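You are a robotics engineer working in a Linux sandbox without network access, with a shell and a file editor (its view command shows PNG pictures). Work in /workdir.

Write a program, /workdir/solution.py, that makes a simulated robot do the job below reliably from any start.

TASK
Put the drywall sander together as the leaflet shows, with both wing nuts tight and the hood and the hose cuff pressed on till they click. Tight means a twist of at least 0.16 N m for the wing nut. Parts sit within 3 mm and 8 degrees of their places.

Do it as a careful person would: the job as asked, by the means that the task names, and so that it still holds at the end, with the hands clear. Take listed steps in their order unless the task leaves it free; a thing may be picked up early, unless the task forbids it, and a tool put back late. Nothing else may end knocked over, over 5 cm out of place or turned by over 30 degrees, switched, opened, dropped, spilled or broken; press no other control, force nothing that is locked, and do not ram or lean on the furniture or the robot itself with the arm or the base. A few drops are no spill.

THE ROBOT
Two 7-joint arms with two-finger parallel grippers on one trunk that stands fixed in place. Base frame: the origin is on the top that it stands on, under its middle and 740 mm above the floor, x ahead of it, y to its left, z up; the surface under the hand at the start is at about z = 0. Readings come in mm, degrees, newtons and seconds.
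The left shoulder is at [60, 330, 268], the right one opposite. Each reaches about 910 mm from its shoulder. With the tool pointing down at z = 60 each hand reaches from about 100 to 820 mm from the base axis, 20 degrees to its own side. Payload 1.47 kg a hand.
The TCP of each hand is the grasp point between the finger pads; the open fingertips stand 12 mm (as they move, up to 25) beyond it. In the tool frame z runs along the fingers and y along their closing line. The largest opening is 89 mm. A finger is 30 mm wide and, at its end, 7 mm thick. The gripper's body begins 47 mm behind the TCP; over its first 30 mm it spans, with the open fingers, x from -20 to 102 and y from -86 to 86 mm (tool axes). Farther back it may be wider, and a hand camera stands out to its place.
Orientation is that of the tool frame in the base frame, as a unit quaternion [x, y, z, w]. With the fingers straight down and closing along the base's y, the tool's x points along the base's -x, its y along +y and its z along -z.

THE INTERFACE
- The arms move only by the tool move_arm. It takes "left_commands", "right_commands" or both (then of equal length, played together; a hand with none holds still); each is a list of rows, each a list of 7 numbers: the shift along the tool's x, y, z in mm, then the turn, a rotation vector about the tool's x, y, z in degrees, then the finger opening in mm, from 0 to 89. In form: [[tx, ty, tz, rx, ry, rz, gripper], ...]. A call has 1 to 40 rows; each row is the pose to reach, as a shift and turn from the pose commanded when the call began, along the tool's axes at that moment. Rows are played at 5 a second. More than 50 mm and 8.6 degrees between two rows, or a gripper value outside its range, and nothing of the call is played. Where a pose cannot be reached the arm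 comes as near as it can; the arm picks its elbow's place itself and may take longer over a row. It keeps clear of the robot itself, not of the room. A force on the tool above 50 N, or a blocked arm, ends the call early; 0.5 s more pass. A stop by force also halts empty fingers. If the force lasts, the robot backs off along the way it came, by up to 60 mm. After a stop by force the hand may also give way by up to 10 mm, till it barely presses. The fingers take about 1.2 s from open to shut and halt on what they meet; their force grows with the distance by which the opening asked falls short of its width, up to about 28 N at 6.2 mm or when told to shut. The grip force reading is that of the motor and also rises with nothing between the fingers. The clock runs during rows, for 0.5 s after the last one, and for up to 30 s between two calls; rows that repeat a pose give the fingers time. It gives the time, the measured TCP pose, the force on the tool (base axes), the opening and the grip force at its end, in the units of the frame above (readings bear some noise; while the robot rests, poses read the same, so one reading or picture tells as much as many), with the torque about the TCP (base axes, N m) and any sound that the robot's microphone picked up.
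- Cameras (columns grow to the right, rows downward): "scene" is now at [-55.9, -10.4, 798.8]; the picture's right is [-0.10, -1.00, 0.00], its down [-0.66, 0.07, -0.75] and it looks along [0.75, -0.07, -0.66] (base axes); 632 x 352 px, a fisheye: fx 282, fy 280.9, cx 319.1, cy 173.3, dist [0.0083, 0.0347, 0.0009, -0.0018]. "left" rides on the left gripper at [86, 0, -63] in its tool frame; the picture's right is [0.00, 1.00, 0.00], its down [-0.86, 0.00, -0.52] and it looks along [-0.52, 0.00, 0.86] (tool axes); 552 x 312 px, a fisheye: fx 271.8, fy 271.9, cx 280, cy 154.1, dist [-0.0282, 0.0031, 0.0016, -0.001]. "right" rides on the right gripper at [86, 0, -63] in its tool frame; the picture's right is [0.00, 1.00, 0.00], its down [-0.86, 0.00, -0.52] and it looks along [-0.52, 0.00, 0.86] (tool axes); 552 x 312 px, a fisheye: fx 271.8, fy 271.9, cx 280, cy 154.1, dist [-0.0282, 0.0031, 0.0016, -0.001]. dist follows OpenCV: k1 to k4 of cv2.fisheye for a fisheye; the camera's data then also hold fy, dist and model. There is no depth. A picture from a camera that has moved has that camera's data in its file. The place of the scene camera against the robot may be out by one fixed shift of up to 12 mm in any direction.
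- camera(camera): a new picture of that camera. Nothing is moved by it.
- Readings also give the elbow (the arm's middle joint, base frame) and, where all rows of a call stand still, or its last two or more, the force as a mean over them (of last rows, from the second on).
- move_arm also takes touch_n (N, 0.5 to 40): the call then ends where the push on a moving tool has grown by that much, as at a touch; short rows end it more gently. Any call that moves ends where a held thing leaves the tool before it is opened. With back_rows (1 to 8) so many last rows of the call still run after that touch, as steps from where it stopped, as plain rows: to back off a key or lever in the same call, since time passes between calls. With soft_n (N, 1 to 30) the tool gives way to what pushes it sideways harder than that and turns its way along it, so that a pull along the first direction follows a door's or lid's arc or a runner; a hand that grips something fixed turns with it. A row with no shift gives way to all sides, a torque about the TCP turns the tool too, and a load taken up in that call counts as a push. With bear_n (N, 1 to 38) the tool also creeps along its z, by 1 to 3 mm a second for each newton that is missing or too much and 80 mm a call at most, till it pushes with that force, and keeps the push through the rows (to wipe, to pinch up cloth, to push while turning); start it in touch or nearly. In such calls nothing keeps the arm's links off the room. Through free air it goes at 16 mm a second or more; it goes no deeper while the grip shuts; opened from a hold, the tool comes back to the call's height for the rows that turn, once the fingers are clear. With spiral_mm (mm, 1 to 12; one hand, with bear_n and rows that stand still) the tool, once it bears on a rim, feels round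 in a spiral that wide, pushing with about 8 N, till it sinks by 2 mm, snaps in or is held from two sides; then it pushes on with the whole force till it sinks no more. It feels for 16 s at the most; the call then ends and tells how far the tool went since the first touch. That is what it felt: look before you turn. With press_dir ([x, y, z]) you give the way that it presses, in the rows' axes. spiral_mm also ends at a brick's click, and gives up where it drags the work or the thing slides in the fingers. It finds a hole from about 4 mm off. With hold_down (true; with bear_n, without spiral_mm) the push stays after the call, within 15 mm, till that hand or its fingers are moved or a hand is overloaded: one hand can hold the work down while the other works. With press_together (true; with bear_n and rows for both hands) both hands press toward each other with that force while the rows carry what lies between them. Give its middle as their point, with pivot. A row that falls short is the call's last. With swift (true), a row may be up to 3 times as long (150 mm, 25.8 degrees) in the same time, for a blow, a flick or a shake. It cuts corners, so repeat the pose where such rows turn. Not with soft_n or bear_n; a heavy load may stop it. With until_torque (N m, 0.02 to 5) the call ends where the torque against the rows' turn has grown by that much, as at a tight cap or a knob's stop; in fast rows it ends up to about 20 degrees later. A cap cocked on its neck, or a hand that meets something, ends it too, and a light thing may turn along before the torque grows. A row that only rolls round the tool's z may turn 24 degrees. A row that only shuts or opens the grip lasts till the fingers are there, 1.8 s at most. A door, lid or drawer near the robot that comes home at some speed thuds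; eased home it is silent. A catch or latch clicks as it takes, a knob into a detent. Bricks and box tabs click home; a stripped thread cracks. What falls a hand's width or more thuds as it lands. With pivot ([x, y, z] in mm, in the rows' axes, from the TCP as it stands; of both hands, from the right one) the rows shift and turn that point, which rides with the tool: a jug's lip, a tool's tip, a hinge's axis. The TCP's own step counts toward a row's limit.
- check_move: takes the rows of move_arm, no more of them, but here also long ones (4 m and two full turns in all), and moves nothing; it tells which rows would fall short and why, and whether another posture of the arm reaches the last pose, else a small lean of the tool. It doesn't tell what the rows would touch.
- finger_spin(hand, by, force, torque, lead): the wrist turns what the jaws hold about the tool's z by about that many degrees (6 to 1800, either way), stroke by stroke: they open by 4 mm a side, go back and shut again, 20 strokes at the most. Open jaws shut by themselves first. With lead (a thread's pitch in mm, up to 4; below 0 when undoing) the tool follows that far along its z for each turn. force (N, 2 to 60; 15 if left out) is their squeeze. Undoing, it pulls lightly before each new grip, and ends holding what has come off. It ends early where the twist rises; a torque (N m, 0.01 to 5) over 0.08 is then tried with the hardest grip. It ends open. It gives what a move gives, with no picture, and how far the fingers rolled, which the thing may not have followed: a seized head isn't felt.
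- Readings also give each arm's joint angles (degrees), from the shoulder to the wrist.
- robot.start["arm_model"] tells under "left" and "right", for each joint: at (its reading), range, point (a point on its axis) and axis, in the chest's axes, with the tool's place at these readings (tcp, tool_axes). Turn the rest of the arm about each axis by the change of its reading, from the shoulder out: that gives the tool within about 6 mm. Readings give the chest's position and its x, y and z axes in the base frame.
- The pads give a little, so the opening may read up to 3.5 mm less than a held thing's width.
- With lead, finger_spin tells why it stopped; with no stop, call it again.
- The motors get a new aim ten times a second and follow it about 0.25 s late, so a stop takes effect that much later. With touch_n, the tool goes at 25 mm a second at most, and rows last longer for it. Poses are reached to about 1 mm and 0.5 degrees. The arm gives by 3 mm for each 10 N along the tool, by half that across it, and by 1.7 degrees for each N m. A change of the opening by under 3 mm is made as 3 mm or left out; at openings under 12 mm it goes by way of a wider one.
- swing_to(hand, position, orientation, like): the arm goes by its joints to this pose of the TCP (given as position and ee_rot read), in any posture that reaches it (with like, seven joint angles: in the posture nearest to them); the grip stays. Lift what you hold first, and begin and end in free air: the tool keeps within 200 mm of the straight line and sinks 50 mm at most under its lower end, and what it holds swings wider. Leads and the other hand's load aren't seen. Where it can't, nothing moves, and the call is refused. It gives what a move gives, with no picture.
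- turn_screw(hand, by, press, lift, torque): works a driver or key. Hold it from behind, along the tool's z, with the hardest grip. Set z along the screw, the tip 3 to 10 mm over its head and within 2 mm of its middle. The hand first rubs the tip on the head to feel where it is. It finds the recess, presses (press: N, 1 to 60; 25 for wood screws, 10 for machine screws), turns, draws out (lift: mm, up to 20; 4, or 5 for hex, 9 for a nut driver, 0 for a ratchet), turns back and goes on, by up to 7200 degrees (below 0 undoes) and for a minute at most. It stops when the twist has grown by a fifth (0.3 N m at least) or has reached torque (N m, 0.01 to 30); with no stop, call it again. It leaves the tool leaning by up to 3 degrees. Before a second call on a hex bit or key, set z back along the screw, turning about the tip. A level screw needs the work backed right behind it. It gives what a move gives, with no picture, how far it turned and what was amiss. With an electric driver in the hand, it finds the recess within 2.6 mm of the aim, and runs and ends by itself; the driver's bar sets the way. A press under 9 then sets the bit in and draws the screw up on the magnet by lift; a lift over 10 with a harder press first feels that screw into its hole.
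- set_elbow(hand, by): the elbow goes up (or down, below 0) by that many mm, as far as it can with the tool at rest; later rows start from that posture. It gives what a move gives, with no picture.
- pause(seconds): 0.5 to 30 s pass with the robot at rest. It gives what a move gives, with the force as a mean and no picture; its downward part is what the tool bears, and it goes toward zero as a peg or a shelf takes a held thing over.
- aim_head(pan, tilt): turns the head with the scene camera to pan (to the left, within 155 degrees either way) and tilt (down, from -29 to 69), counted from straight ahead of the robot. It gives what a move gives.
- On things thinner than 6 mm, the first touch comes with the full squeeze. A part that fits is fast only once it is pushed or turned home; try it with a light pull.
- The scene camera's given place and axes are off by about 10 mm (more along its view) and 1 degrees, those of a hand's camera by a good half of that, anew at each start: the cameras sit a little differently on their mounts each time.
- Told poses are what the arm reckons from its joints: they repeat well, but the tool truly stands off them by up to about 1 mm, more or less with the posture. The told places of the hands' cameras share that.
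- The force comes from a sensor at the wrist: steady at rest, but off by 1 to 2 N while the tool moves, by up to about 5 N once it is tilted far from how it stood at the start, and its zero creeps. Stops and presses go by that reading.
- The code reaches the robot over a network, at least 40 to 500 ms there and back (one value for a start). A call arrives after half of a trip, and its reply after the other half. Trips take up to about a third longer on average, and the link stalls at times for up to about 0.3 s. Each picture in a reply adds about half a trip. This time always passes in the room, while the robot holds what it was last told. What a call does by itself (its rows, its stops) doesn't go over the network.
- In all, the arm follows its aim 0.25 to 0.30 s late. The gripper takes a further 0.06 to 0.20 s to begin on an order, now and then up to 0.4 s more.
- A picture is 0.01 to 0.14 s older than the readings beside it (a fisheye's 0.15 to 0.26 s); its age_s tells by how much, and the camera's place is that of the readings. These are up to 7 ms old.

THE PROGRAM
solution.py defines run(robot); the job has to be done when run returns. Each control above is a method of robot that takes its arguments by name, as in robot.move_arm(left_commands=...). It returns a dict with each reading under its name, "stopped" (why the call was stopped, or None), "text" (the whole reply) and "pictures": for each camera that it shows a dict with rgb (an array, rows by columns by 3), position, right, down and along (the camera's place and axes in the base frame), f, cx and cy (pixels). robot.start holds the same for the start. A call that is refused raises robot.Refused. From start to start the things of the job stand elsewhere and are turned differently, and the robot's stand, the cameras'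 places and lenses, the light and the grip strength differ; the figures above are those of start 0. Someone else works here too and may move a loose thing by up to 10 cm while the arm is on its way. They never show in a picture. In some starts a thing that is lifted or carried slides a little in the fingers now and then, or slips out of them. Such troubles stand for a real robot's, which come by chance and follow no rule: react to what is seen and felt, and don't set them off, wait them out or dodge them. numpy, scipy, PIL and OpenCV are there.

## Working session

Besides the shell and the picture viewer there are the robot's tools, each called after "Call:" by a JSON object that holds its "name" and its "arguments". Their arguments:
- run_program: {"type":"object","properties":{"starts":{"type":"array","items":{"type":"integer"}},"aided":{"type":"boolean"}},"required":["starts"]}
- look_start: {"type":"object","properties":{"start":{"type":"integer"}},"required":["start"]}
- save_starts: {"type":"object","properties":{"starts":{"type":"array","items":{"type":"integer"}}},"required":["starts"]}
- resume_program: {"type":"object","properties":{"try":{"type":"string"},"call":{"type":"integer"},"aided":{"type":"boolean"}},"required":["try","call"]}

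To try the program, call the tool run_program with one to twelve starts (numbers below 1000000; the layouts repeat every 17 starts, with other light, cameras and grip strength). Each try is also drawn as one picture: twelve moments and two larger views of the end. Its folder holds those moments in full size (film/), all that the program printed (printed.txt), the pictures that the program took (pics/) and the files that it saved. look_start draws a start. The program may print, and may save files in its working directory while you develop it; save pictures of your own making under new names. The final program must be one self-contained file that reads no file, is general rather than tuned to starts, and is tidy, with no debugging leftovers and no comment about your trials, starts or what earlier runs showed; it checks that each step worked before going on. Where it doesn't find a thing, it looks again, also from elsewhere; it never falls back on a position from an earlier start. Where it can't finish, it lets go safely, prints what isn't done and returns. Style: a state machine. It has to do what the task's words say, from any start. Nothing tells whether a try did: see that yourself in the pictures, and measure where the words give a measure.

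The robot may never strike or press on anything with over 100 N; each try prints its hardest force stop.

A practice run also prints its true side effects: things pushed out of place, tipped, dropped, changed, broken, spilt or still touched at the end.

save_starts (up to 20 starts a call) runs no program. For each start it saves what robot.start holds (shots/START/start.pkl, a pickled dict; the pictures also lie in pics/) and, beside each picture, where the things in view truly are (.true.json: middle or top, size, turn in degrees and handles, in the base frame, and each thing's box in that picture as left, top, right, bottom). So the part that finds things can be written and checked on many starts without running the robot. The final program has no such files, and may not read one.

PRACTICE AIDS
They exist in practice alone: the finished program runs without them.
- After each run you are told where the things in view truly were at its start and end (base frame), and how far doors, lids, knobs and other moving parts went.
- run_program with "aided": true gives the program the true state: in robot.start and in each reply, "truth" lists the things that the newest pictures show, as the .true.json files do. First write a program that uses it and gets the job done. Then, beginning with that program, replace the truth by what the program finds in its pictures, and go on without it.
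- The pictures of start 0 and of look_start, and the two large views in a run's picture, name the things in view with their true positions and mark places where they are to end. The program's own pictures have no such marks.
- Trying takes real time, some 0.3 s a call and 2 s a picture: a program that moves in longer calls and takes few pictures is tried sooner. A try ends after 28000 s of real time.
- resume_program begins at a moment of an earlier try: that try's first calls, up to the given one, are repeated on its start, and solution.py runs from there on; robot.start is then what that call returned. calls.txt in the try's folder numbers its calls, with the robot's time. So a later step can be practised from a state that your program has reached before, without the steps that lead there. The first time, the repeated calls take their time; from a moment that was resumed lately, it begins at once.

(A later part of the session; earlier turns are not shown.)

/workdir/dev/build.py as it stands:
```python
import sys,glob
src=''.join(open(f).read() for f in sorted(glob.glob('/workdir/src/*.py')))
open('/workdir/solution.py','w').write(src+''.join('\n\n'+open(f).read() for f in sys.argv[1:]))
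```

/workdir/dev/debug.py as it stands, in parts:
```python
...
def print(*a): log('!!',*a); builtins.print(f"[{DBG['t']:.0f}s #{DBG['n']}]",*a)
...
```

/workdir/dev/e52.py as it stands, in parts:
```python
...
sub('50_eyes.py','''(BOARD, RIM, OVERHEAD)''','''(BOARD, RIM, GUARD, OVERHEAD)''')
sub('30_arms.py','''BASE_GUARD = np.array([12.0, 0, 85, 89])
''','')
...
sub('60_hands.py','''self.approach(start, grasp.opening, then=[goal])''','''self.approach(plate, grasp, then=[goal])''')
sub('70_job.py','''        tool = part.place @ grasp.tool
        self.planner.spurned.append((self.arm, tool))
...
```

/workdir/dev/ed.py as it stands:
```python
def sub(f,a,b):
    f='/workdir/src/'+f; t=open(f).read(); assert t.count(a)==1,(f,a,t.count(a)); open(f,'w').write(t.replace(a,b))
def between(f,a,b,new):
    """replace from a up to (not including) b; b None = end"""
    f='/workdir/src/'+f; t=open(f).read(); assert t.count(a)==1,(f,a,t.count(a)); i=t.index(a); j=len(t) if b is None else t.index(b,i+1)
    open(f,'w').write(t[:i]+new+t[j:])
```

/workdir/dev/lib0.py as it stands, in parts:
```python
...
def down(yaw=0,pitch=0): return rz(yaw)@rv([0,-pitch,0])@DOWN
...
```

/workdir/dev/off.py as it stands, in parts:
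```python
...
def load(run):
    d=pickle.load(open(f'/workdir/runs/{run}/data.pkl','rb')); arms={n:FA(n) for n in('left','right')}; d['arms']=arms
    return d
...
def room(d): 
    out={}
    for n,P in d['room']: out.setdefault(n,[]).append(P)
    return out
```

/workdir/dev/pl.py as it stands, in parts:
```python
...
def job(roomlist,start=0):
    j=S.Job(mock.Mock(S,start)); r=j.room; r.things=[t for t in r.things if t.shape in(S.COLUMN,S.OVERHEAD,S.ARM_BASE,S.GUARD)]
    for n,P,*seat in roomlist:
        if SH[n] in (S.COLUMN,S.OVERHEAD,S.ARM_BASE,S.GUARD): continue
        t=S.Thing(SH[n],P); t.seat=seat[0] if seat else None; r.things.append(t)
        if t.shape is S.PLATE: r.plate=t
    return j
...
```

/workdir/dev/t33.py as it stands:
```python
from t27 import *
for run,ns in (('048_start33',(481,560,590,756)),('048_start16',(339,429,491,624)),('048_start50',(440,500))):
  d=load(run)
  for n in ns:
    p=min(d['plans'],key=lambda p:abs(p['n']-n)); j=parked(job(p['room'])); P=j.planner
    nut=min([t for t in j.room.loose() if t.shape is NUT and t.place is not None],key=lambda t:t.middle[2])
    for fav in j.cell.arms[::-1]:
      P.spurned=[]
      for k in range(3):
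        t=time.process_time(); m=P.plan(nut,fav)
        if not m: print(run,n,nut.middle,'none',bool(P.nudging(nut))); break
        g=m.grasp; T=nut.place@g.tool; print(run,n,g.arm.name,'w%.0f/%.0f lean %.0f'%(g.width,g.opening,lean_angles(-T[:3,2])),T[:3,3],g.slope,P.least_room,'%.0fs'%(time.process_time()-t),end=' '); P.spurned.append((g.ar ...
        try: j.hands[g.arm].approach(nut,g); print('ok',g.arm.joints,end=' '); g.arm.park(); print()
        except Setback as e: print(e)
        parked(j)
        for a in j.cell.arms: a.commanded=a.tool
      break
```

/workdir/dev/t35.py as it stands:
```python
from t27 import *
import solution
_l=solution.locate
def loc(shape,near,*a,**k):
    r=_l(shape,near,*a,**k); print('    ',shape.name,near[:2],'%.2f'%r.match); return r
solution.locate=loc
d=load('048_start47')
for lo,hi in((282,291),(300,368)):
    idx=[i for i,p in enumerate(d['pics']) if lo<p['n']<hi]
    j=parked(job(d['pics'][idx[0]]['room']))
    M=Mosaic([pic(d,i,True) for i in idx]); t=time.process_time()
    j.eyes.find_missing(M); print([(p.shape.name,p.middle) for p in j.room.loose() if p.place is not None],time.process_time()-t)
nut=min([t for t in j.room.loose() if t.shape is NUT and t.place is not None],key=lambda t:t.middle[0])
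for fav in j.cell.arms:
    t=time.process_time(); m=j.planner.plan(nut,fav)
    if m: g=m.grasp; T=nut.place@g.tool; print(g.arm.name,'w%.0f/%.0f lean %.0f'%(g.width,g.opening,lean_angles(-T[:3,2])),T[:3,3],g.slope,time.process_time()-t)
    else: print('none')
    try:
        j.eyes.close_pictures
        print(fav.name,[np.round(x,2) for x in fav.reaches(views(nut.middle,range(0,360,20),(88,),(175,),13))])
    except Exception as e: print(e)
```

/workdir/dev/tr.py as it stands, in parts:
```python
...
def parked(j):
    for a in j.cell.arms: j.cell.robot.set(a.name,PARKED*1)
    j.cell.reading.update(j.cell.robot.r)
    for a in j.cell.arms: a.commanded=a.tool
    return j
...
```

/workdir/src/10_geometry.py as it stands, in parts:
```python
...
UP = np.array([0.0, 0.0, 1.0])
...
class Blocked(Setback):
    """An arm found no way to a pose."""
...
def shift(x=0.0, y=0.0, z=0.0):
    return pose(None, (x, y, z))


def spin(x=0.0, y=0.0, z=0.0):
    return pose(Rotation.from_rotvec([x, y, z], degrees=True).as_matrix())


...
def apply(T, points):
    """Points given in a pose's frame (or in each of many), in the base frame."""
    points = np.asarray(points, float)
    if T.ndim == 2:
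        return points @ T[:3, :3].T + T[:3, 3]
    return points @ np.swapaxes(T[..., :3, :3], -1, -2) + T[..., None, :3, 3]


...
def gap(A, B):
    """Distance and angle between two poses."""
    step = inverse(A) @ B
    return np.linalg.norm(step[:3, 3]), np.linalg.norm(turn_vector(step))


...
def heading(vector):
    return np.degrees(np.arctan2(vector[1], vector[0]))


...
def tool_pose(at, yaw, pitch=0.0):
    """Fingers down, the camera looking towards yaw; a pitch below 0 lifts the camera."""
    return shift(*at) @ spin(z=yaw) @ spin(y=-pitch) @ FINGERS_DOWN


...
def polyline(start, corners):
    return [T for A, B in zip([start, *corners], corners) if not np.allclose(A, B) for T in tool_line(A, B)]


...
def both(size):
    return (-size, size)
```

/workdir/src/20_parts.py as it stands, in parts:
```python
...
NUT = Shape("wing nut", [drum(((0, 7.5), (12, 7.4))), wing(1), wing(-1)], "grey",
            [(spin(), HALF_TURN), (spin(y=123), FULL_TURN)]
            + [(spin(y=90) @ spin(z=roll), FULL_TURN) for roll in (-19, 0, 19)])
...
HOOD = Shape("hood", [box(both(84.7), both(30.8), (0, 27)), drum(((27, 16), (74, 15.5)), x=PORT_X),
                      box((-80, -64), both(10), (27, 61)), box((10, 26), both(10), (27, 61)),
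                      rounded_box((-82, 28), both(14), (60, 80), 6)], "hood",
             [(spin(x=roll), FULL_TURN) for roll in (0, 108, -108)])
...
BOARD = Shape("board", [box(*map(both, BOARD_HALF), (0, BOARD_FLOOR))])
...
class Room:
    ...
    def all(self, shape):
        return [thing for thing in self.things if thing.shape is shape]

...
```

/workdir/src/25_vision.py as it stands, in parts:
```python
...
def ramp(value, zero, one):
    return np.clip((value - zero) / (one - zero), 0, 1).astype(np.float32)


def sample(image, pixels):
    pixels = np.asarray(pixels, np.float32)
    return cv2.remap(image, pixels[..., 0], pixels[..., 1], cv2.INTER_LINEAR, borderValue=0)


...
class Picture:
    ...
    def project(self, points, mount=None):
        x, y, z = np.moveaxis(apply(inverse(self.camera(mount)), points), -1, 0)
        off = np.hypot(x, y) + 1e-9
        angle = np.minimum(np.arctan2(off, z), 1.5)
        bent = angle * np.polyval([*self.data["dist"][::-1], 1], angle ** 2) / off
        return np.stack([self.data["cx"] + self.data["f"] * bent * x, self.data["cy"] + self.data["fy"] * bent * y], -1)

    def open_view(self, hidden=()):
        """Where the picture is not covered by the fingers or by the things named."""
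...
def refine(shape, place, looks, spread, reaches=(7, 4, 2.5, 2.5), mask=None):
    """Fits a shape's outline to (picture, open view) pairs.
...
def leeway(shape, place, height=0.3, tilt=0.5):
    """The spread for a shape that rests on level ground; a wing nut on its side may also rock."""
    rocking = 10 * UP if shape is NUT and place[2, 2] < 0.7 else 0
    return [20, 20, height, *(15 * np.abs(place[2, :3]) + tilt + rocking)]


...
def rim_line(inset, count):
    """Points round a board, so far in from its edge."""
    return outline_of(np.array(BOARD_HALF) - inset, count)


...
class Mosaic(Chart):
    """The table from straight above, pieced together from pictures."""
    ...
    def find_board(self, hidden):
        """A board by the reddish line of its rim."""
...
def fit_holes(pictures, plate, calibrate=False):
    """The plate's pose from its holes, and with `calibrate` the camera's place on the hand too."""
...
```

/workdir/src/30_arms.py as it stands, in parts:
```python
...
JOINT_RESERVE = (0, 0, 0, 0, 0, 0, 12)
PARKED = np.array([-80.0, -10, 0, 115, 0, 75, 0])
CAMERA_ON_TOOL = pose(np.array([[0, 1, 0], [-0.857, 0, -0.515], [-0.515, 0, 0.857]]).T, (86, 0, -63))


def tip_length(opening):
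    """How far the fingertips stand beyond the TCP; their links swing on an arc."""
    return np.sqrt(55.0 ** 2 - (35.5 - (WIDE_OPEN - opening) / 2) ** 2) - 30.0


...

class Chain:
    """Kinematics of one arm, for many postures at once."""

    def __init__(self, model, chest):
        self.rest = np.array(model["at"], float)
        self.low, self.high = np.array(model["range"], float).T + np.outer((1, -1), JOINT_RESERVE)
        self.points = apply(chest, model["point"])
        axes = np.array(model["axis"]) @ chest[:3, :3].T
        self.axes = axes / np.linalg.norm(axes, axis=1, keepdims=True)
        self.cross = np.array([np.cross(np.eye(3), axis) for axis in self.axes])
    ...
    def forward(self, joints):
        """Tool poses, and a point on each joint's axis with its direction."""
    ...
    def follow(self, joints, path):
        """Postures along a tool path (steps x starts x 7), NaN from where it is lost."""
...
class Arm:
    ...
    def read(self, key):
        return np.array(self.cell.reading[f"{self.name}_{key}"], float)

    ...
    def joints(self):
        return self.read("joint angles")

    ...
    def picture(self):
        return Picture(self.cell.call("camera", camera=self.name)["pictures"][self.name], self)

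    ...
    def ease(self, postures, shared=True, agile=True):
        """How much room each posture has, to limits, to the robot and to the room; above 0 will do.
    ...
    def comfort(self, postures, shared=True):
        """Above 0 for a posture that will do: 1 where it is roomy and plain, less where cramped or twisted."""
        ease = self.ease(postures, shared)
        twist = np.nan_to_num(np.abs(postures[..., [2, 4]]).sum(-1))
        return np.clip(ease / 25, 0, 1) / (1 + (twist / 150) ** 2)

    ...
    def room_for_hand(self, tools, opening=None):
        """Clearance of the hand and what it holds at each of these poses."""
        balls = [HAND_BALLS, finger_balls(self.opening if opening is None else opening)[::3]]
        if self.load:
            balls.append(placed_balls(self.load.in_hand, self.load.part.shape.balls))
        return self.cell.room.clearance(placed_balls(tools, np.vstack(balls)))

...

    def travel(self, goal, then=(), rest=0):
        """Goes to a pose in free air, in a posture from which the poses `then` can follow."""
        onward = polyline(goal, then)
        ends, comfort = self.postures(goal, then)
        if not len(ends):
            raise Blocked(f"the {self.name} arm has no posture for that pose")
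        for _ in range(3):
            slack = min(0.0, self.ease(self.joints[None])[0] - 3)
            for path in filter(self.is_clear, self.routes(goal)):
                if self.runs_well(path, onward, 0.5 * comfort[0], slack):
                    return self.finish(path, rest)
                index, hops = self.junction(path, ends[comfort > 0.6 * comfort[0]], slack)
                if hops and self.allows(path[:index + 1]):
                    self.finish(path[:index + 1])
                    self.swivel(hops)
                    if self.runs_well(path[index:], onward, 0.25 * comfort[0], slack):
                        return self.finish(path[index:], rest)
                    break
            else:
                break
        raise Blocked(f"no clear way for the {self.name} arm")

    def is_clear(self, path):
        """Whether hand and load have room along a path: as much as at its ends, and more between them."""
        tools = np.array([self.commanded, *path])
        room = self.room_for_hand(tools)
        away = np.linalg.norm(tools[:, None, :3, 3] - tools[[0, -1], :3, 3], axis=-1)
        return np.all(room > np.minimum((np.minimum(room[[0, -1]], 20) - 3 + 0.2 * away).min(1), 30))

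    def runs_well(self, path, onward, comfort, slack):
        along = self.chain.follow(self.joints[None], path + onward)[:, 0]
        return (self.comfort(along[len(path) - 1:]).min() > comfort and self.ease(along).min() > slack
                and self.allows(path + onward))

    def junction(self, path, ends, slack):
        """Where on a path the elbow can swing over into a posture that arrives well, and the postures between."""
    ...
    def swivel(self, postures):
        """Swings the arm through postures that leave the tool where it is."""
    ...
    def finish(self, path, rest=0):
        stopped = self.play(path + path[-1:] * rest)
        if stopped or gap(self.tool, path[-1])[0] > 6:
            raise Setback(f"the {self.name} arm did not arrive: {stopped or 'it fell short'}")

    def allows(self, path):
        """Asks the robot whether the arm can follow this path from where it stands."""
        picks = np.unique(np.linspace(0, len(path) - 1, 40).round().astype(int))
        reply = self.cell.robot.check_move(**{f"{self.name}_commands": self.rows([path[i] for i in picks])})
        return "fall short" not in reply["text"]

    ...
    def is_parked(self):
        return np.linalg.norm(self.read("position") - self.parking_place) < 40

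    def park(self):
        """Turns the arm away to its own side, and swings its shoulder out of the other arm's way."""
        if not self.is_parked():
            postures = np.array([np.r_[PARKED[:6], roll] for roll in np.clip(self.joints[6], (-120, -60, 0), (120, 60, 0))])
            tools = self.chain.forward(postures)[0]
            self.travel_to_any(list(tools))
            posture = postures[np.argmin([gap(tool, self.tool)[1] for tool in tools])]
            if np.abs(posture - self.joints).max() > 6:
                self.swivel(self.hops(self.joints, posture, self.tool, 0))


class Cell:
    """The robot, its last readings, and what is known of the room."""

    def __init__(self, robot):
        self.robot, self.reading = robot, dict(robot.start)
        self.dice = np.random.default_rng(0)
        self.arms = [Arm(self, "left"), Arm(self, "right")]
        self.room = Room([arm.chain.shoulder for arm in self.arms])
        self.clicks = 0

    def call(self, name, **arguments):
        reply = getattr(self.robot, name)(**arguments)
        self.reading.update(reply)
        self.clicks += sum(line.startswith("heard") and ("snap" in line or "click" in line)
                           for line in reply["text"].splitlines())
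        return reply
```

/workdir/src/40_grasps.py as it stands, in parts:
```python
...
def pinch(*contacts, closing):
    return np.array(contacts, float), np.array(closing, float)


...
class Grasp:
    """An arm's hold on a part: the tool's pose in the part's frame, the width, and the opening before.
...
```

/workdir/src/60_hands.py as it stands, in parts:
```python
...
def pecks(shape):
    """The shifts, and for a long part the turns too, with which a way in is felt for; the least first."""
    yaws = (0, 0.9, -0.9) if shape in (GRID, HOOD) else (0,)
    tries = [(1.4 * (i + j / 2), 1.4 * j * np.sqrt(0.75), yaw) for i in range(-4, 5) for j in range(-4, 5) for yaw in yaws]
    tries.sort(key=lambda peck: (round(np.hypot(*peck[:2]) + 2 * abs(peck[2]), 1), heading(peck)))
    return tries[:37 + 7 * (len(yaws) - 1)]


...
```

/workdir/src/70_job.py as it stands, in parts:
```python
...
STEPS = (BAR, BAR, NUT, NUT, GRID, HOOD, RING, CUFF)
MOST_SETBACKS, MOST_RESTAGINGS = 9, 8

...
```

```bash
cd /workdir/dev; export OMP_NUM_THREADS=1; cat > e55.py <<'E'
from ed import *
between('30_arms.py','''    def travel(self, goal, then=(), rest=0):''','''        onward = polyline(goal, then)''','''    def travel(self, goal, then=(), rest=0):
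        """Goes to a pose in free air, in a posture from which the poses `then` can follow."""
        arrived = self.find_way(goal, then, rest)
        if not arrived and abs(self.joints[2]) > MOST_SWIVEL:
            self.straighten((0, -25, 25, -50))
            arrived = self.find_way(goal, then, rest)
        if not arrived:
            raise Blocked(f"no clear way for the {self.name} arm")

    def find_way(self, goal, then=(), rest=0):
        """Takes the first route to a pose that will do, swinging the elbow over if need be; tells whether it arrived."""
''')
between('30_arms.py','''                if self.runs_well(path, onward, 0.5 * comfort[0], slack):''','''    def is_clear(''','''                if self.runs_well(path, onward, 0.5 * comfort[0], slack):
                    self.finish(path, rest)
                    return True
                index, hops = self.junction(path, ends[comfort > 0.6 * comfort[0]], slack)
                if hops and self.allows(path[:index + 1]):
                    self.finish(path[:index + 1])
                    self.swivel(hops)
                    if self.runs_well(path[index:], onward, 0.25 * comfort[0], slack):
                        self.finish(path[index:], rest)
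                        return True
                    break
            else:
                break
        return False

''')
between('30_arms.py','''    def park(self):''','''class Cell:''','''    def straighten(self, shoulder_turns):
        """Goes into the plain posture of a parked arm, at the first of these turns of the shoulder that it can reach."""
        rolls = dict.fromkeys(np.clip(self.joints[6], (-120, -60, 0), (120, 60, 0)))
        for turn, roll in itertools.product(shoulder_turns, rolls):
            posture = np.r_[turn, PARKED[1:6], roll]
            tool = self.chain.forward(posture[None])[0]
            with contextlib.suppress(Blocked):
                if self.room_for_hand(tool)[0] > 15 and self.find_way(tool[0]):
                    if np.abs(posture - self.joints).max() > 6:
                        self.swivel(self.hops(self.joints, posture, self.tool, 0))
                    return True
        return False

    def park(self):
        """Turns the arm away to its own side, and swings its shoulder out of the other arm's way."""
        if not (self.is_parked() or self.straighten(PARKED[:1])
                or self.straighten((0, -25, 25, -50)) and self.straighten(PARKED[:1])):
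            raise Blocked(f"the {self.name} arm finds no way to its parking place")


''')
sub('30_arms.py','''PARKED = np.array([-80.0, -10, 0, 115, 0, 75, 0])
''','''PARKED = np.array([-80.0, -10, 0, 115, 0, 75, 0])
MOST_SWIVEL, TURNS_AHEAD = 75.0, (0, -25, 25, -50)
''')
t=open('/workdir/src/30_arms.py').read().replace('straighten((0, -25, 25, -50))','straighten(TURNS_AHEAD)'); open('/workdir/src/30_arms.py','w').write(t)
sub('70_job.py','MOST_SETBACKS, MOST_RESTAGINGS = 9, 8','MOST_SETBACKS, MOST_RESTAGINGS = 14, 10')
E
python3 e55.py; python3 build.py; python3 t36.py '048_*' 2>&1 | grep -v " ok .* 0\.[0-9]s" | cut -c1-250
```

```text
048_start26 511 l [-151.   63.   85.  158.  -22.   17.  -71.] [355.5 492.3 219.5] ok [-31. -35.  -8. 154.  18.  51. -70.] 14.3s best [[-38. -35.  -1. 154.  23.  52. -74.]]
048_start26 514 l [-145.   48.  114.  136.  -23.   67.  -76.] [401.8 474.6 225.9] ok [-33. -23.   8. 141.   7.  57. -31.] 7.0s best [[-24. -23.  -0. 141.   3.  57. -28.]]
048_start26 520 l [-106.   44.  137.  154.   -4.   58.  -81.] [264.   74.8 208.2] no clear way for the left arm[-144.   37.  114.  113.  -33.   85.  -53.] 4.3s best [[ 51. -35.  -0. 154.   2.  52. -13.]]
048_start26 524 l [ -78.   36.  134.  142.  -21.   75. -140.] [387.9 467.9 133.9] no clear way for the left arm[-147.   34.  115.  113.  -31.   84.  -34.] 6.1s best [[-23. -14.  -0. 148.   0.  46.  54.]]
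048_start26 525 l [ -78.   36.  134.  142.  -21.   75. -140.] [429.5 447.6 219.7] no clear way for the left arm[-147.   34.  115.  113.  -31.   84.  -34.] 3.9s best [[-11.  -2.   2. 120. -14.  79. 143.]]
048_start26 528 l [-115.   46.   99.  115.  -27.   87. -115.] [390.3 471.  226.1] no clear way for the left arm[-145.   36.  115.  113.  -32.   85.  -88.] 2.8s best [[-26. -22.  -0. 140.   6.  62. -81.]]
048_start29 636 l [ 47. -39.  43. 166.  21.  31.  30.] [161.8 -28.9 150.6] no clear way for the left arm[ 47. -39.  43. 166.  21.  31.  30.] 0.2s best [[113. -15. -36. 143. -17.  51. 109.]]
048_start31 312 l [-77. -10.  -3. 115.  -1.  76. -81.] [ 124.9 -187.4  100.4] no clear way for the left arm[-77. -10.  -3. 115.  -1.  76. -81.] 0.2s best [[ 51.  20.  39. 120. -41.  44.  96.]]
048_start33 262 r [ -82.  -10.    2.  115.    0.   75. -104.] [127.4 -94.8 100.4] no clear way for the right arm[ -82.  -10.    2.  115.    0.   75. -104.] 0.2s best [[ 67. -24.  17. 161.  -5.  54. 142.]]
048_start41 472 r [-25. -59. -32. 165. -21.  87.  24.] [  53.8 -474.3  231.7] ok [-41. -99. -51. 155. -25. 107. -72.] 2.8s best [[-111.  -51.  -10.  157.   13.   97. -138.]]
048_start41 712 l [-111.   80.  143.  171.  -32.   85.  -66.] [200.1 211.5  89. ] no clear way for the left arm[-145.   37.  114.  113.  -33.   85.   28.] 8.3s best [[ 93. -46. -46. 169. -42.  72.  -5.]]
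048_start41 720 l [-100.   80.  135.  168.  -39.   89.  -92.] [200.  226.6  89.1] no clear way for the left arm[-143.   39.  114.  113.  -35.   87.   30.] 8.0s best [[ 89. -50. -44. 171. -42.  74.  -7.]]
048_start42 272 l [-96.  76. 126. 160. -32.  72. -53.] [237.2 110.7 208.2] no clear way for the left arm[-145.   36.  115.  113.  -32.   85.   27.] 5.0s best [[ 50. -46.  -0. 160.   1.  57.  -6.]]
048_start42 523 r [  75.  -22.   -0.  168.    0.   33. -152.] [162.7 -23.6  69.9] no clear way for the right arm[  75.  -22.   -0.  168.    0.   33. -152.] 0.6s best [[  -5.   44.   53.  124.    9.   76. -137.]]
048_start47 255 l [ 61.  20.  22. 113. -10.  48.  67.] [ 166.  -187.8   75.4] no clear way for the left arm[ 61.  20.  22. 113. -10.  48.  67.] 1.4s best [[  33.   34.   50.  112.  -34.   50. -152.]]
048_start47 383 l [-40.  51.  14.  64.   3.  41. -30.] [ 114.8 -189.   100.4] no clear way for the left arm[-40.  51.  14.  64.   3.  41. -30.] 0.3s best [[ 52.  22.  39. 118. -41.  48. 103.]]
048_start47 451 l [-69.  84. 113. 131. -44. 100. -80.] [305.9 160.8 208.2] no clear way for the left arm[-69.  84. 113. 131. -44. 100. -80.] 4.4s best [[ 30. -38.  -1. 154.   9.  59. -67.]]
048_start47 465 l [ -54.   80.  111.  122.  -45.  109. -103.] [299.4 162.8 208.2] no clear way for the left arm[ -54.   80.  111.  122.  -45.  109. -103.] 4.6s best [[ 29. -35.  -1. 152.  10.  64. -98.]]
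048_start47 469 l [ -56.   86.  124.  139.  -53.  113. -124.] [151.9  99.8  84. ] no clear way for the left arm[ -56.   86.  124.  139.  -53.  113. -124.] 8.1s best [[ 31. -39.  45. 169.  38.  47. 117.]]
048_start50 234 l [-84.  11. 133. 147. -12.  41.  16.] [217.3 162.8 203.9] no clear way for the left arm[-84.  11. 133. 147. -12.  41.  16.] 6.7s best [[ -1. -78.  22. 172.  46.  83. -83.]]
048_start50 489 r [ 88. -41. -44. 172. -29.  76.  22.] [ 140.7 -261.1   74.1] the right arm has no posture for that pose[ 88. -41. -44. 172. -29.  76.  22.] 0.0s best []
048_start8 412 r [ 134.  -15.  -62.  146.  -19.   43. -149.] [254.  158.9 203.9] no clear way for the right arm[ 134.  -15.  -62.  146.  -19.   43. -149.] 1.5s best [[  32.   47.   57.   71.  -26.  103. -150.]]
34 53
```

```bash
cd /workdir/dev; export OMP_NUM_THREADS=1; cat > e56.py <<'E'
from ed import *
between('30_arms.py','''    def straighten(self''','''class Cell:''','''    def straighten(self, turns, lean):
        """Goes into the nearest plain posture that it reaches, with the shoulder turned and leaning so."""
        rolls = np.unique(np.clip(self.joints[6], (-120, -60, 0), (120, 60, 0)))
        postures = np.array([plain_posture(turn, lean, roll) for turn in turns for roll in rolls])
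        tools = self.chain.forward(postures)[0]
        usable = np.flatnonzero((self.room_for_hand(tools) > 15) & (self.ease(postures) > 0))
        for i in sorted(usable, key=lambda i: gap(tools[i], self.tool)[0] + abs(postures[i, 6] - self.joints[6]))[:6]:
            with contextlib.suppress(Blocked):
                if self.find_way(tools[i]):
                    if np.abs(postures[i] - self.joints).max() > 6:
                        self.swivel(self.hops(self.joints, postures[i], self.tool, 0))
                    return True
        return False

    def untwist(self):
        """Brings an elbow that has swung far round back to the top, which it can only with the shoulder's lean kept."""
        return abs(self.joints[2]) > MOST_SWIVEL and self.straighten(range(-80, 81, 20), 20 * np.sign(self.joints[1]))

    def park(self):
        """Turns the arm away to its own side, and swings its shoulder out of the other arm's way."""
        goal = PARKED[:1], PARKED[1]
        if not (self.is_parked() or self.straighten(*goal) or (self.untwist() and self.straighten(*goal))):
            raise Blocked(f"the {self.name} arm finds no way to its parking place")


''')
between('30_arms.py','''        arrived = self.find_way(goal, then, rest)
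        if not''','''            raise Blocked(f"no clear way for the {self.name} arm")''','''        if not (self.find_way(goal, then, rest) or (self.untwist() and self.find_way(goal, then, rest))):
''')
sub('30_arms.py','''PARKED = np.array([-80.0, -10, 0, 115, 0, 75, 0])
MOST_SWIVEL, TURNS_AHEAD = 75.0, (0, -25, 25, -50)
''','''MOST_SWIVEL = 75.0
''')
sub('30_arms.py','''class Chain:
''','''def plain_posture(turn, lean, roll):
    """Joint angles with the elbow on top and the fingers straight down."""
    return np.array([turn, lean, 0, 105 - lean, 0, 75, roll], float)


PARKED = plain_posture(-80, -10, 0)


class Chain:
''')
E
python3 e56.py; python3 build.py; python3 t36.py '048_*' 2>&1 | grep -v " ok .* 0\.[0-9]s" | cut -c1-250; python3 - <<'E'
from t27 import *
j=parked(job(load('048_start47')['plans'][0]['room'])); A=j.cell.arms[0]
print(A.chain.low,A.chain.high)
for l in(-20,-10,20): print(A.chain.forward(plain_posture(0,l,0)[None])[0][0][:3,3])
E
```

```text
Traceback (most recent call last):
  File "/workdir/dev/t36.py", line 21, in <module>
    try: A.travel(goal); r='ok '+str(A.joints.round()); ok+=1
         ~~~~~~~~^^^^^^
  File "/workdir/solution.py", line 1173, in travel
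    self.straighten(TURNS_AHEAD)
    ~~~~~~~~~~~~~~~^^^^^^^^^^^^^
TypeError: Arm.straighten() missing 1 required positional argument: 'lean'Traceback (most recent call last):
  File "/workdir/dev/e56.py", line 28, in <module>
    between('30_arms.py','''        arrived = self.find_way(goal, then, rest)
    ~~~~~~~^^^^^^^^^^^^^^^^^^^^^^^^^^^^^^^^^^^^^^^^^^^^^^^^^^^^^^^^^^^^^^^^^^
            if not''','''            raise Blocked(f"no clear way for the {self.name} arm")''','''        if not (self.find_way(goal, then, rest) or (self.untwist() and self.find_way(goal, then, rest))):
            ^^^^^^^^^^^^^^^^^^^^^^^^^^^^^^^^^^^^^^^^^^^^^^^^^^^^^^^^^^^^^^^^^^^^^^^^^^^^^^^^^^^^^^^^^^^^^^^^^^^^^^^^^^^^^^^^^^^^^^^^^^^^^^^^^^^^^^^^^^^^^^^^^^^^^^^^^^^^^^^^^^^^^^^^^^^^^^^^^^^^^^^^^^^^^^^
    ''')
    ^^^^
  File "/workdir/dev/ed.py", line 5, in between
    f='/workdir/src/'+f; t=open(f).read(); assert t.count(a)==1,(f,a,t.count(a)); i=t.index(a); j=len(t) if b is None else t.index(b,i+1)
                                                  ^^^^^^^^^^^^^
AssertionError: ('/workdir/src/30_arms.py', '        arrived = self.find_way(goal, then, rest)\n        if not', 2)
Traceback (most recent call last):
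  File "<stdin>", line 1, in <module>
  File "/workdir/dev/t27.py", line 1, in <module>
    from tr import *
  File "/workdir/dev/tr.py", line 1, in <module>
    from pl import *
  File "/workdir/dev/pl.py", line 2, in <module>
    from off import *
ModuleNotFoundError: No module named 'off'
```

```bash
cd /workdir/dev; export OMP_NUM_THREADS=1; cat > e56b.py <<'E'
from ed import *
sub('30_arms.py','''        arrived = self.find_way(goal, then, rest)
        if not arrived and abs(self.joints[2]) > MOST_SWIVEL:
            self.straighten(TURNS_AHEAD)
            arrived = self.find_way(goal, then, rest)
        if not arrived:
''','''        if not (self.find_way(goal, then, rest) or (self.untwist() and self.find_way(goal, then, rest))):
''')
sub('30_arms.py','''PARKED = np.array([-80.0, -10, 0, 115, 0, 75, 0])
MOST_SWIVEL, TURNS_AHEAD = 75.0, (0, -25, 25, -50)
''','''MOST_SWIVEL = 75.0
''')
sub('30_arms.py','''class Chain:
''','''def plain_posture(turn, lean, roll):
    """Joint angles with the elbow on top and the fingers straight down."""
    return np.array([turn, lean, 0, 105 - lean, 0, 75, roll], float)


PARKED = plain_posture(-80, -10, 0)


class Chain:
''')
E
python3 e56b.py; python3 build.py; python3 t36.py '048_*' 2>&1 | grep -v " ok .* 0\.[0-9]s" | cut -c1-250; cat > /workdir/dev/t37.py <<'E'
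from t27 import *
j=parked(job(load('048_start47')['plans'][0]['room'])); A=j.cell.arms[0]
print(A.chain.low,A.chain.high)
for l in(-20,-10,20): print(A.chain.forward(plain_posture(0,l,0)[None])[0][0][:3,3])
E
python3 t37.py
```

```text
048_start26 511 l [-151.   63.   85.  158.  -22.   17.  -71.] [355.5 492.3 219.5] ok [-48. -35.   8. 153.  29.  55. -79.] 3.9s best [[-38. -35.  -1. 154.  23.  52. -74.]]
048_start26 514 l [-145.   48.  114.  136.  -23.   67.  -76.] [401.8 474.6 225.9] ok [-43. -24.  17. 141.  11.  58. -35.] 1.5s best [[-24. -23.  -0. 141.   3.  57. -28.]]
048_start26 520 l [-106.   44.  137.  154.   -4.   58.  -81.] [264.   74.8 208.2] ok [ 53. -35.  -3. 154.   0.  52. -11.] 4.6s best [[ 51. -35.  -0. 154.   2.  52. -13.]]
048_start26 524 l [ -78.   36.  134.  142.  -21.   75. -140.] [387.9 467.9 133.9] ok [  1. -15. -24. 148.  -8.  46.  61.] 3.2s best [[-23. -14.  -0. 148.   0.  46.  54.]]
048_start26 525 l [ -78.   36.  134.  142.  -21.   75. -140.] [429.5 447.6 219.7] ok [  3.  -2. -12. 120. -15.  79. 144.] 2.1s best [[-11.  -2.   2. 120. -14.  79. 143.]]
048_start26 528 l [-115.   46.   99.  115.  -27.   87. -115.] [390.3 471.  226.1] ok [-44. -23.  16. 139.  13.  63. -87.] 1.0s best [[-26. -22.  -0. 140.   6.  62. -81.]]
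048_start29 636 l [ 47. -39.  43. 166.  21.  31.  30.] [161.8 -28.9 150.6] no clear way for the left arm[ 47. -39.  43. 166.  21.  31.  30.] 0.2s best [[113. -15. -36. 143. -17.  51. 109.]]
048_start31 312 l [-77. -10.  -3. 115.  -1.  76. -81.] [ 124.9 -187.4  100.4] no clear way for the left arm[-77. -10.  -3. 115.  -1.  76. -81.] 0.2s best [[ 51.  20.  39. 120. -41.  44.  96.]]
048_start33 262 r [ -82.  -10.    2.  115.    0.   75. -104.] [127.4 -94.8 100.4] no clear way for the right arm[ -82.  -10.    2.  115.    0.   75. -104.] 0.2s best [[ 67. -24.  17. 161.  -5.  54. 142.]]
048_start41 472 r [-25. -59. -32. 165. -21.  87.  24.] [  53.8 -474.3  231.7] ok [-41. -99. -51. 155. -25. 107. -72.] 2.6s best [[-111.  -51.  -10.  157.   13.   97. -138.]]
048_start41 712 l [-111.   80.  143.  171.  -32.   85.  -66.] [200.1 211.5  89. ] ok [-85.  47. 133. 169. -43.  73.  -4.] 1.9s best [[ 93. -46. -46. 169. -42.  72.  -5.]]
048_start41 720 l [-100.   80.  135.  168.  -39.   89.  -92.] [200.  226.6  89.1] ok [ 51. -39.  -1. 174. -14.  60. -31.] 2.0s best [[ 89. -50. -44. 171. -42.  74.  -7.]]
048_start42 272 l [-96.  76. 126. 160. -32.  72. -53.] [237.2 110.7 208.2] ok [ 52. -46.  -2. 160.  -1.  57.  -5.] 1.8s best [[ 50. -46.  -0. 160.   1.  57.  -6.]]
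048_start42 523 r [  75.  -22.   -0.  168.    0.   33. -152.] [162.7 -23.6  69.9] no clear way for the right arm[  75.  -22.   -0.  168.    0.   33. -152.] 0.5s best [[  -5.   44.   53.  124.    9.   76. -137.]]
048_start47 255 l [ 61.  20.  22. 113. -10.  48.  67.] [ 166.  -187.8   75.4] no clear way for the left arm[ 61.  20.  22. 113. -10.  48.  67.] 1.4s best [[  33.   34.   50.  112.  -34.   50. -152.]]
048_start47 383 l [-40.  51.  14.  64.   3.  41. -30.] [ 114.8 -189.   100.4] no clear way for the left arm[-40.  51.  14.  64.   3.  41. -30.] 0.3s best [[ 52.  22.  39. 118. -41.  48. 103.]]
048_start47 451 l [-69.  84. 113. 131. -44. 100. -80.] [305.9 160.8 208.2] ok [ 43. -39. -13. 154.  -0.  59. -59.] 1.0s best [[ 30. -38.  -1. 154.   9.  59. -67.]]
048_start47 465 l [ -54.   80.  111.  122.  -45.  109. -103.] [299.4 162.8 208.2] ok [ 43. -36. -13. 152.   1.  63. -90.] 1.0s best [[ 29. -35.  -1. 152.  10.  64. -98.]]
048_start47 469 l [ -56.   86.  124.  139.  -53.  113. -124.] [151.9  99.8  84. ] ok [ 55. -32.  17. 171.  14.  40. 135.] 1.8s best [[ 31. -39.  45. 169.  38.  47. 117.]]
048_start50 234 l [-84.  11. 133. 147. -12.  41.  16.] [217.3 162.8 203.9] ok [ -1. -78.  22. 171.  46.  83. -83.] 2.5s best [[ -1. -78.  22. 172.  46.  83. -83.]]
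048_start50 489 r [ 88. -41. -44. 172. -29.  76.  22.] [ 140.7 -261.1   74.1] the right arm has no posture for that pose[ 88. -41. -44. 172. -29.  76.  22.] 0.0s best []
048_start8 412 r [ 134.  -15.  -62.  146.  -19.   43. -149.] [254.  158.9 203.9] no clear way for the right arm[ 134.  -15.  -62.  146.  -19.   43. -149.] 1.6s best [[  32.   47.   57.   71.  -26.  103. -150.]]
45 53
[-175. -116. -175.   -3. -175.  -95. -163.] [175. 118. 175. 181. 175. 178. 163.]
[436.1 329.8 300.9]
[487.8 329.8 305.3]
[636.5 329.9 265. ]
```

```bash
cd /workdir/dev; export OMP_NUM_THREADS=1; (timeout 560 python3 tr.py s 0 1 2 3 4 5 6 7 8 > /tmp/a.txt 2>&1 &) ; timeout 560 python3 tr.py s 9 10 11 12 13 14 15 16 > /tmp/b.txt 2>&1; sleep 20; cat /tmp/a.txt /tmp/b.txt
```

```text
0 comfort 1.00 bar:r bar:r [l w32/48 l12 t90 9s] [l w38/54 l0 t26 2s] nut:l [l w38/45 l0 t26 2s] nut:l grid:l hood:l ring:r [l w40/56 l30 t18 3s] cuff:l
1 comfort 1.00 bar:r bar:r [l w21/37 l6 t90 4s] [l w38/54 l0 t26 2s] nut:l nut:FAIL(4s) [l w8/24 l18 t0 5s] grid:l hood:l ring:r [r w36/47 l36 t18 2s] cuff:r
2 comfort 0.86 bar:r bar:r [r w35/51 l25 t89 9s] [l w38/54 l0 t26 3s] nut:l nut:FAIL(1s) grid:r hood:l ring:l [r w36/52 l36 t18 2s] cuff:r
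3 comfort 0.48 bar:r bar:r [l w38/54 l0 t26 3s] nut:l nut:FAIL(2s) [l w8/24 l6 t0 2s] grid:l [l w32/43 l47 t22 5s] hood:l ring:l cuff:l
4 comfort 0.75 bar:r bar:r [l w21/37 l2 t90 5s] [l w38/54 l0 t26 2s] nut:l [r w38/45 l0 t26 2s] nut:r [l w8/24 l0 t0 2s] grid:l hood:l ring:r [r w36/52 l42 t18 2s] cuff:r
5 comfort 0.79 bar:r bar:r [l w21/37 l0 t90 5s] [l w38/54 l0 t26 2s] nut:l [r w21/32 l4 t94 19s] [r w21/37 l4 t90 3s] [r w38/54 l0 t26 2s] nut:r grid:l hood:l ring:l [r w40/56 l42 t18 2s] cuff:r
6 comfort 1.00 bar:r bar:r [r w35/51 l9 t89 5s] [r w38/54 l0 t26 2s] nut:r [r w38/54 l24 t89 2s] [r w38/54 l0 t26 2s] nut:r grid:r hood:l ring:r [r w36/52 l36 t18 2s] cuff:r
7 comfort 0.79 [r w26/42 l12 t0 2s] bar:r [r w26/42 l6 t0 2s] bar:l [r w21/37 l18 t89 15s] [r w21/37 l6 t90 4s] [r w38/54 l0 t26 2s] nut:r nut:FAIL(2s) [l w8/24 l18 t0 12s] grid:l hood:l ring:r [r w36/52 l12 t0 4s] cuff:r
9 comfort 1.00 bar:r bar:r [r w38/54 l0 t26 4s] nut:r [l w38/54 l0 t26 1s] nut:l grid:l [l w32/43 l47 t22 5s] hood:l ring:r cuff:r
10 comfort 1.00 bar:r [r w26/33 l0 t0 2s] bar:r [l w38/49 l0 t90 3s] [l w38/54 l0 t26 2s] nut:l nut:FAIL(2s) grid:l hood:l ring:r cuff:l
11 comfort 1.00 bar:r bar:l [l w38/54 l0 t26 3s] nut:l [l w21/28 l0 t90 3s] [l w38/54 l0 t26 1s] nut:l [l w8/24 l12 t0 3s] grid:l hood:l ring:l [r w40/56 l23 t94 8s] [l w40/56 l30 t18 2s] cuff:l
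12 comfort 1.00 bar:r bar:r(8s) [r w38/54 l0 t26 2s] nut:r [l w38/49 l0 t26 2s] nut:l [l w8/24 l12 t0 3s] grid:l [l w32/43 l42 t22 3s] hood:l ring:r [r w40/56 l6 t94 9s] [l w40/56 l24 t18 2s] cuff:l
13 comfort 0.74 bar:r bar:r [l w38/54 l0 t90 4s] [l w38/54 l0 t26 2s] nut:l [l w38/54 l0 t26 3s] nut:r [l w8/24 l13 t0 4s] grid:l hood:l ring:r [l w40/56 l33 t18 2s] cuff:l
14 comfort 1.00 bar:r bar:r [l w38/54 l0 t26 3s] nut:l [l w21/32 l2 t90 3s] [l w38/54 l0 t26 2s] nut:r [l w8/24 l20 t0 5s] grid:l hood:l ring:l [r w40/51 l36 t18 2s] cuff:r
15 comfort 0.55 bar:r bar:r [l w38/54 l0 t26 3s] nut:l [l w21/37 l6 t88 3s] [l w38/54 l0 t26 2s] nut:r grid:l [l w32/43 l47 t22 5s] hood:l ring:r cuff:l
16 comfort 0.46 bar:r bar:r [l w21/37 l0 t90 5s] [r w38/54 l0 t26 2s] nut:r nut:FAIL(2s) [l w8/24 l18 t0 5s] grid:l hood:l ring:r [r w36/52 l18 t0 19s] cuff:r
```

```bash
cd /workdir; tail -1 /tmp/a.txt; python3 dev/build.py; awk 'length>120{print FILENAME": "FNR": "length}' src/*.py; python3 -m pyflakes solution.py 2>&1 | head; python3 - <<'E'
import ast,re,collections
src=open('solution.py').read(); t=ast.parse(src)
names=[n.name for n in ast.walk(t) if isinstance(n,(ast.FunctionDef,ast.ClassDef))]
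names+=[x.id for n in t.body if isinstance(n,ast.Assign) for x in ast.walk(n.targets[0]) if isinstance(x,ast.Name)]
names+=[x.attr for x in ast.walk(t) if isinstance(x,ast.Attribute) and isinstance(x.ctx,ast.Store)]
for n in sorted(set(names)):
    c=len(re.findall(r'\b'+n+r'\b',src))
    if c<2: print(n,c)
print([ (k,v) for k,v in collections.Counter(re.findall(r'masks\["([a-z ]+)"\]',src)).items()])
E
```

```text
7 comfort 0.79 [r w26/42 l12 t0 2s] bar:r [r w26/42 l6 t0 2s] bar:l [r w21/37 l18 t89 15s] [r w21/37 l6 t90 4s] [r w38/54 l0 t26 2s] nut:r nut:FAIL(2s) [l w8/24 l18 t0 12s] grid:l hood:l ring:r [r w36/52 l12 t0 4s] cuff:r
src/25_vision.py: 330: 123
src/25_vision.py: 412: 124
src/25_vision.py: 426: 121
src/30_arms.py: 363: 121
src/40_grasps.py: 17: 122
src/40_grasps.py: 100: 122
src/40_grasps.py: 318: 125
src/40_grasps.py: 491: 121
src/50_eyes.py: 194: 122
src/60_hands.py: 10: 123
python3.13: No module named pyflakes
advance 1
choose 1
make_room 1
pick 1
place_plate 1
recover 1
restage 1
screw 1
[('red', 2), ('black', 1), ('untanned', 3), ('grey', 3), ('white', 3), ('slats', 1), ('hood', 1), ('paper', 1), ('steel', 1), ('rim', 2), ('rim face', 2)]
```

```bash
cd /workdir; sleep 5; tail -1 /tmp/a.txt; ps aux | grep tr.py | head -3; for s in 25_vision.py:330 25_vision.py:412 25_vision.py:426 30_arms.py:363 40_grasps.py:17 40_grasps.py:100 40_grasps.py:318 40_grasps.py:491 50_eyes.py:194 60_hands.py:10; do sed -n "${s#*:}p" src/${s%:*}; done
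```

```text
8 comfort 0.53 bar:r bar:r [l w21/37 l2 t90 4s] [l w38/54 l0 t26 2s] nut:l [r w21/37 l24 t89 4s] [r w38/54 l0 t26 1s] nut:r [l w8/24 l42 t12 6s] grid:l [l w32/43 l42 t22 5s] hood:l ring:r [r w40/56 l36 t18 2s] cuff:r
agent    14820  0.0  0.0   4320  2624 ?        S    18:25   0:00 grep tr.py
        facing.append(ramp(front, 0.05, 0.3) * sample(picture.open_view(), picture.project(apply(place, points))[None])[0])
        stencil = np.vstack([rim_line(inset, 60) + weight / 240 * UP for inset, weight in ((3, 1), (-9, -0.5), (15, -0.5))])
    darkness = cv2.filter2D(light, -1, rim / rim.sum() - disc / disc.sum()) * (cv2.erode(view, np.ones((41, 41))) > 0.99)
        """Takes the first route to a pose that will do, swinging the elbow over if need be; tells whether it arrived."""
    return [pinch(*apply(shift(x, 0, z) @ spin(z=angle), [(-radius, 0, 0), (radius, 0, 0)]), closing=spin(z=angle)[:3, 0])
    return Grasp(arm, tool_pose(contacts.mean(0) + (tip_length(width) - depth) * UP, heading(closing) + 90), width, width)
        free = (room > -5) & (way > least_way) & (on_board | (np.linalg.norm(points - self.room.plate.middle, axis=1) < 240))
            for aside, lean, side, flip, arm in itertools.product((0, 5), (15, 30, 40, 50), both(1), both(1), self.arms):
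            sighting = refine(base.shape, base.place, looks, leeway(base.shape, base.place), reaches=(14, 7, 4, 2.5, 2.5))
    tries = [(1.4 * (i + j / 2), 1.4 * j * np.sqrt(0.75), yaw) for i in range(-4, 5) for j in range(-4, 5) for yaw in yaws]
```

```bash
cd /workdir/dev; export OMP_NUM_THREADS=1; cat > e57.py <<'E'
from ed import *
sub('25_vision.py','''        facing.append(ramp(front, 0.05, 0.3) * sample(picture.open_view(), picture.project(apply(place, points))[None])[0])
''','''        visible = sample(picture.open_view(), picture.project(apply(place, points))[None])[0]
        facing.append(ramp(front, 0.05, 0.3) * visible)
''')
sub('25_vision.py','''        stencil = np.vstack([rim_line(inset, 60) + weight / 240 * UP for inset, weight in ((3, 1), (-9, -0.5), (15, -0.5))])
''','''        lines = ((3, 1), (-9, -0.5), (15, -0.5))
        stencil = np.vstack([rim_line(inset, 60) + weight / 240 * UP for inset, weight in lines])
''')
sub('25_vision.py','''    darkness = cv2.filter2D(light, -1, rim / rim.sum() - disc / disc.sum()) * (cv2.erode(view, np.ones((41, 41))) > 0.99)
''','''    darkness = cv2.filter2D(light, -1, rim / rim.sum() - disc / disc.sum())
    darkness *= cv2.erode(view, np.ones((41, 41))) > 0.99
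''')
sub('30_arms.py','''"""Takes the first route to a pose that will do, swinging the elbow over if need be; tells whether it arrived."""''','''"""Takes the first good route to a pose, swinging the elbow over if need be; tells whether it arrived."""''')
sub('40_grasps.py','''    return [pinch(*apply(shift(x, 0, z) @ spin(z=angle), [(-radius, 0, 0), (radius, 0, 0)]), closing=spin(z=angle)[:3, 0])
            for angle in angles]
''','''    frames = [shift(x, 0, z) @ spin(z=angle) for angle in angles]
    return [pinch(*apply(frame, [(-radius, 0, 0), (radius, 0, 0)]), closing=frame[:3, 0]) for frame in frames]
''')
sub('40_grasps.py','''    return Grasp(arm, tool_pose(contacts.mean(0) + (tip_length(width) - depth) * UP, heading(closing) + 90), width, width)
''','''    tool = tool_pose(contacts.mean(0) + (tip_length(width) - depth) * UP, heading(closing) + 90)
    return Grasp(arm, tool, width, width)
''')
sub('40_grasps.py','''        free = (room > -5) & (way > least_way) & (on_board | (np.linalg.norm(points - self.room.plate.middle, axis=1) < 240))
''','''        by_plate = np.linalg.norm(points - self.room.plate.middle, axis=1) < 240
        free = (room > -5) & (way > least_way) & (on_board | by_plate)
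''')
sub('40_grasps.py','''            for aside, lean, side, flip, arm in itertools.product((0, 5), (15, 30, 40, 50), both(1), both(1), self.arms):
''','''            stances = itertools.product((0, 5), (15, 30, 40, 50), both(1), both(1), self.arms)
            for aside, lean, side, flip, arm in stances:
''')
sub('50_eyes.py','''            sighting = refine(base.shape, base.place, looks, leeway(base.shape, base.place), reaches=(14, 7, 4, 2.5, 2.5))
''','''            spread = leeway(base.shape, base.place)
            sighting = refine(base.shape, base.place, looks, spread, reaches=(14, 7, 4, 2.5, 2.5))
''')
sub('60_hands.py','''    tries = [(1.4 * (i + j / 2), 1.4 * j * np.sqrt(0.75), yaw) for i in range(-4, 5) for j in range(-4, 5) for yaw in yaws]
''','''    cells = itertools.product(range(-4, 5), range(-4, 5), yaws)
    tries = [(1.4 * (i + j / 2), 1.4 * j * np.sqrt(0.75), yaw) for i, j, yaw in cells]
''')
E
python3 e57.py; python3 build.py; awk 'length>120{print FILENAME": "FNR": "length}' ../src/*.py; python3 t35.py | tail -6 | cut -c1-150; python3 t33.py | tail -8; python3 tr.py s 9; cat > t38.py <<'E'
from t27 import *
d=load('048_start47')
idx=[i for i,p in enumerate(d['pics']) if p['n']<73]
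P=[pic(d,i,True) for i in idx]; j=parked(job(d['plans'][0]['room']))
print(fit_holes([p for p in P if p.arm.name=='left'],j.room.plate.place)[0][:3,3], j.room.plate.place[:3,3])
print(Mosaic(P[:10]).find_board([])[:3,3],[b.place[:3,3] for b in j.room.all(BOARD)]); print(len(pecks(HOOD)),pecks(NUT)[:3])
E
python3 t38.py; cp -r ../src /tmp/src_050
```

```text
     wing nut [-102.5 -787.3] 0.09
[('hood', array([315.9, 484.3,  45.9])), ('hose cuff', array([250.2, -99.9,  25.8])), ('suction ring', array([ 293.3, -205.9,   10.1])), ('dust grid',
left w32/48 lean 18 [ 59.6 -84.1  28.3] [ 0.  0. 39.] 4.233652409000001
left [np.float64(0.98), np.float64(0.73), np.float64(0.55), np.float64(0.64), np.float64(0.5), np.float64(0.54), np.float64(0.0), np.float64(0.0), np.
left w32/48 lean 18 [ 59.6 -84.1  28.3] [ 0.  0. 39.] 3.9446283179999995
right [np.float64(0.46), np.float64(0.74), np.float64(0.78), np.float64(0.42), np.float64(0.0), np.float64(0.0), np.float64(0.0), np.float64(0.0), np.
048_start16 624 right w32/48 lean 36 [ 138.7 -263.3   29. ] [12.3 23.4 36.4] 0.8 11s ok [ -4.8 -36.6  65.6 164.5  23.7  73.2 -32.5] 
048_start16 624 left w32/48 lean 42 [ 139.6 -261.5   28.6] [14.1 26.6 33.4] 0.8 9s ok [ 17.9  44.1  56.3 130.2  -6.1  -2.3 -54.3] 
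048_start50 440 left w32/48 lean 30 [ 136.3 -264.3   29.1] [10.7 19.8 39. ] 0.8 14s ok [ 29.3  35.8  48.2 123.  -13.7  11.7 141.3] 
048_start50 440 right w32/48 lean 36 [ 137.3 -262.4   29. ] [12.6 23.2 36.4] 0.8 14s ok [ -4.8 -36.6  65.6 164.5  23.9  73.5 -32.1] 
048_start50 440 left w32/48 lean 42 [ 138.2 -260.7   28.6] [14.4 26.5 33.4] 0.8 9s ok [ 17.6  44.2  56.7 130.2  -5.8  -1.8 -55.3] 
048_start50 500 left w32/48 lean 30 [ 136.6 -264.4   29.1] [11.  19.6 39. ] 0.8 12s ok [ 28.9  36.1  48.5 122.7 -13.4  12.3 140.1] 
048_start50 500 right w32/48 lean 36 [ 137.6 -262.6   29. ] [12.9 23.1 36.4] 0.8 12s ok [ -6.6 -37.8  67.  164.2  25.2  74.1 -33.1] 
048_start50 500 left w32/48 lean 42 [ 138.6 -260.9   28.6] [14.7 26.3 33.4] 0.8 8s ok [ 17.2  44.6  57.  129.8  -5.2  -0.9 -56.7] 
9 comfort 1.00 bar:r bar:r [r w38/54 l0 t26 3s] nut:r [l w38/54 l0 t26 1s] nut:l grid:l [l w32/43 l47 t22 4s] hood:l ring:r cuff:r
Traceback (most recent call last):
  File "/workdir/dev/t38.py", line 5, in <module>
    print(fit_holes([p for p in P if p.arm.name=='left'],j.room.plate.place)[0][:3,3], j.room.plate.place[:3,3])
          ~~~~~~~~~~~~~~~~~~~~~~~~~~~~~~~~~~~~~~~~~~~~~~~~~~~~~~~~~~~~~~~~~~^^^
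TypeError: 'NoneType' object is not subscriptable
```

```bash
cd /workdir/dev; export OMP_NUM_THREADS=1; sed -i "s/j=parked(job(d\['plans'\]\[0\]\['room'\]))/j=parked(job(d['pics'][idx[-1]]['room']))/; s/,\[b.place.*all(BOARD)\]//" t38.py; python3 t38.py; python3 build.py; tail -3 ../solution.py
```

```text
[278.5 184.9   0. ] [278.5 184.9   0. ]
[271.3 479.4   0. ]
51 [(0.0, np.float64(0.0), 0), (-0.7, np.float64(-1.212435565298214), 0), (0.7, np.float64(-1.212435565298214), 0)]

def run(robot):
    Job(robot).run()
```

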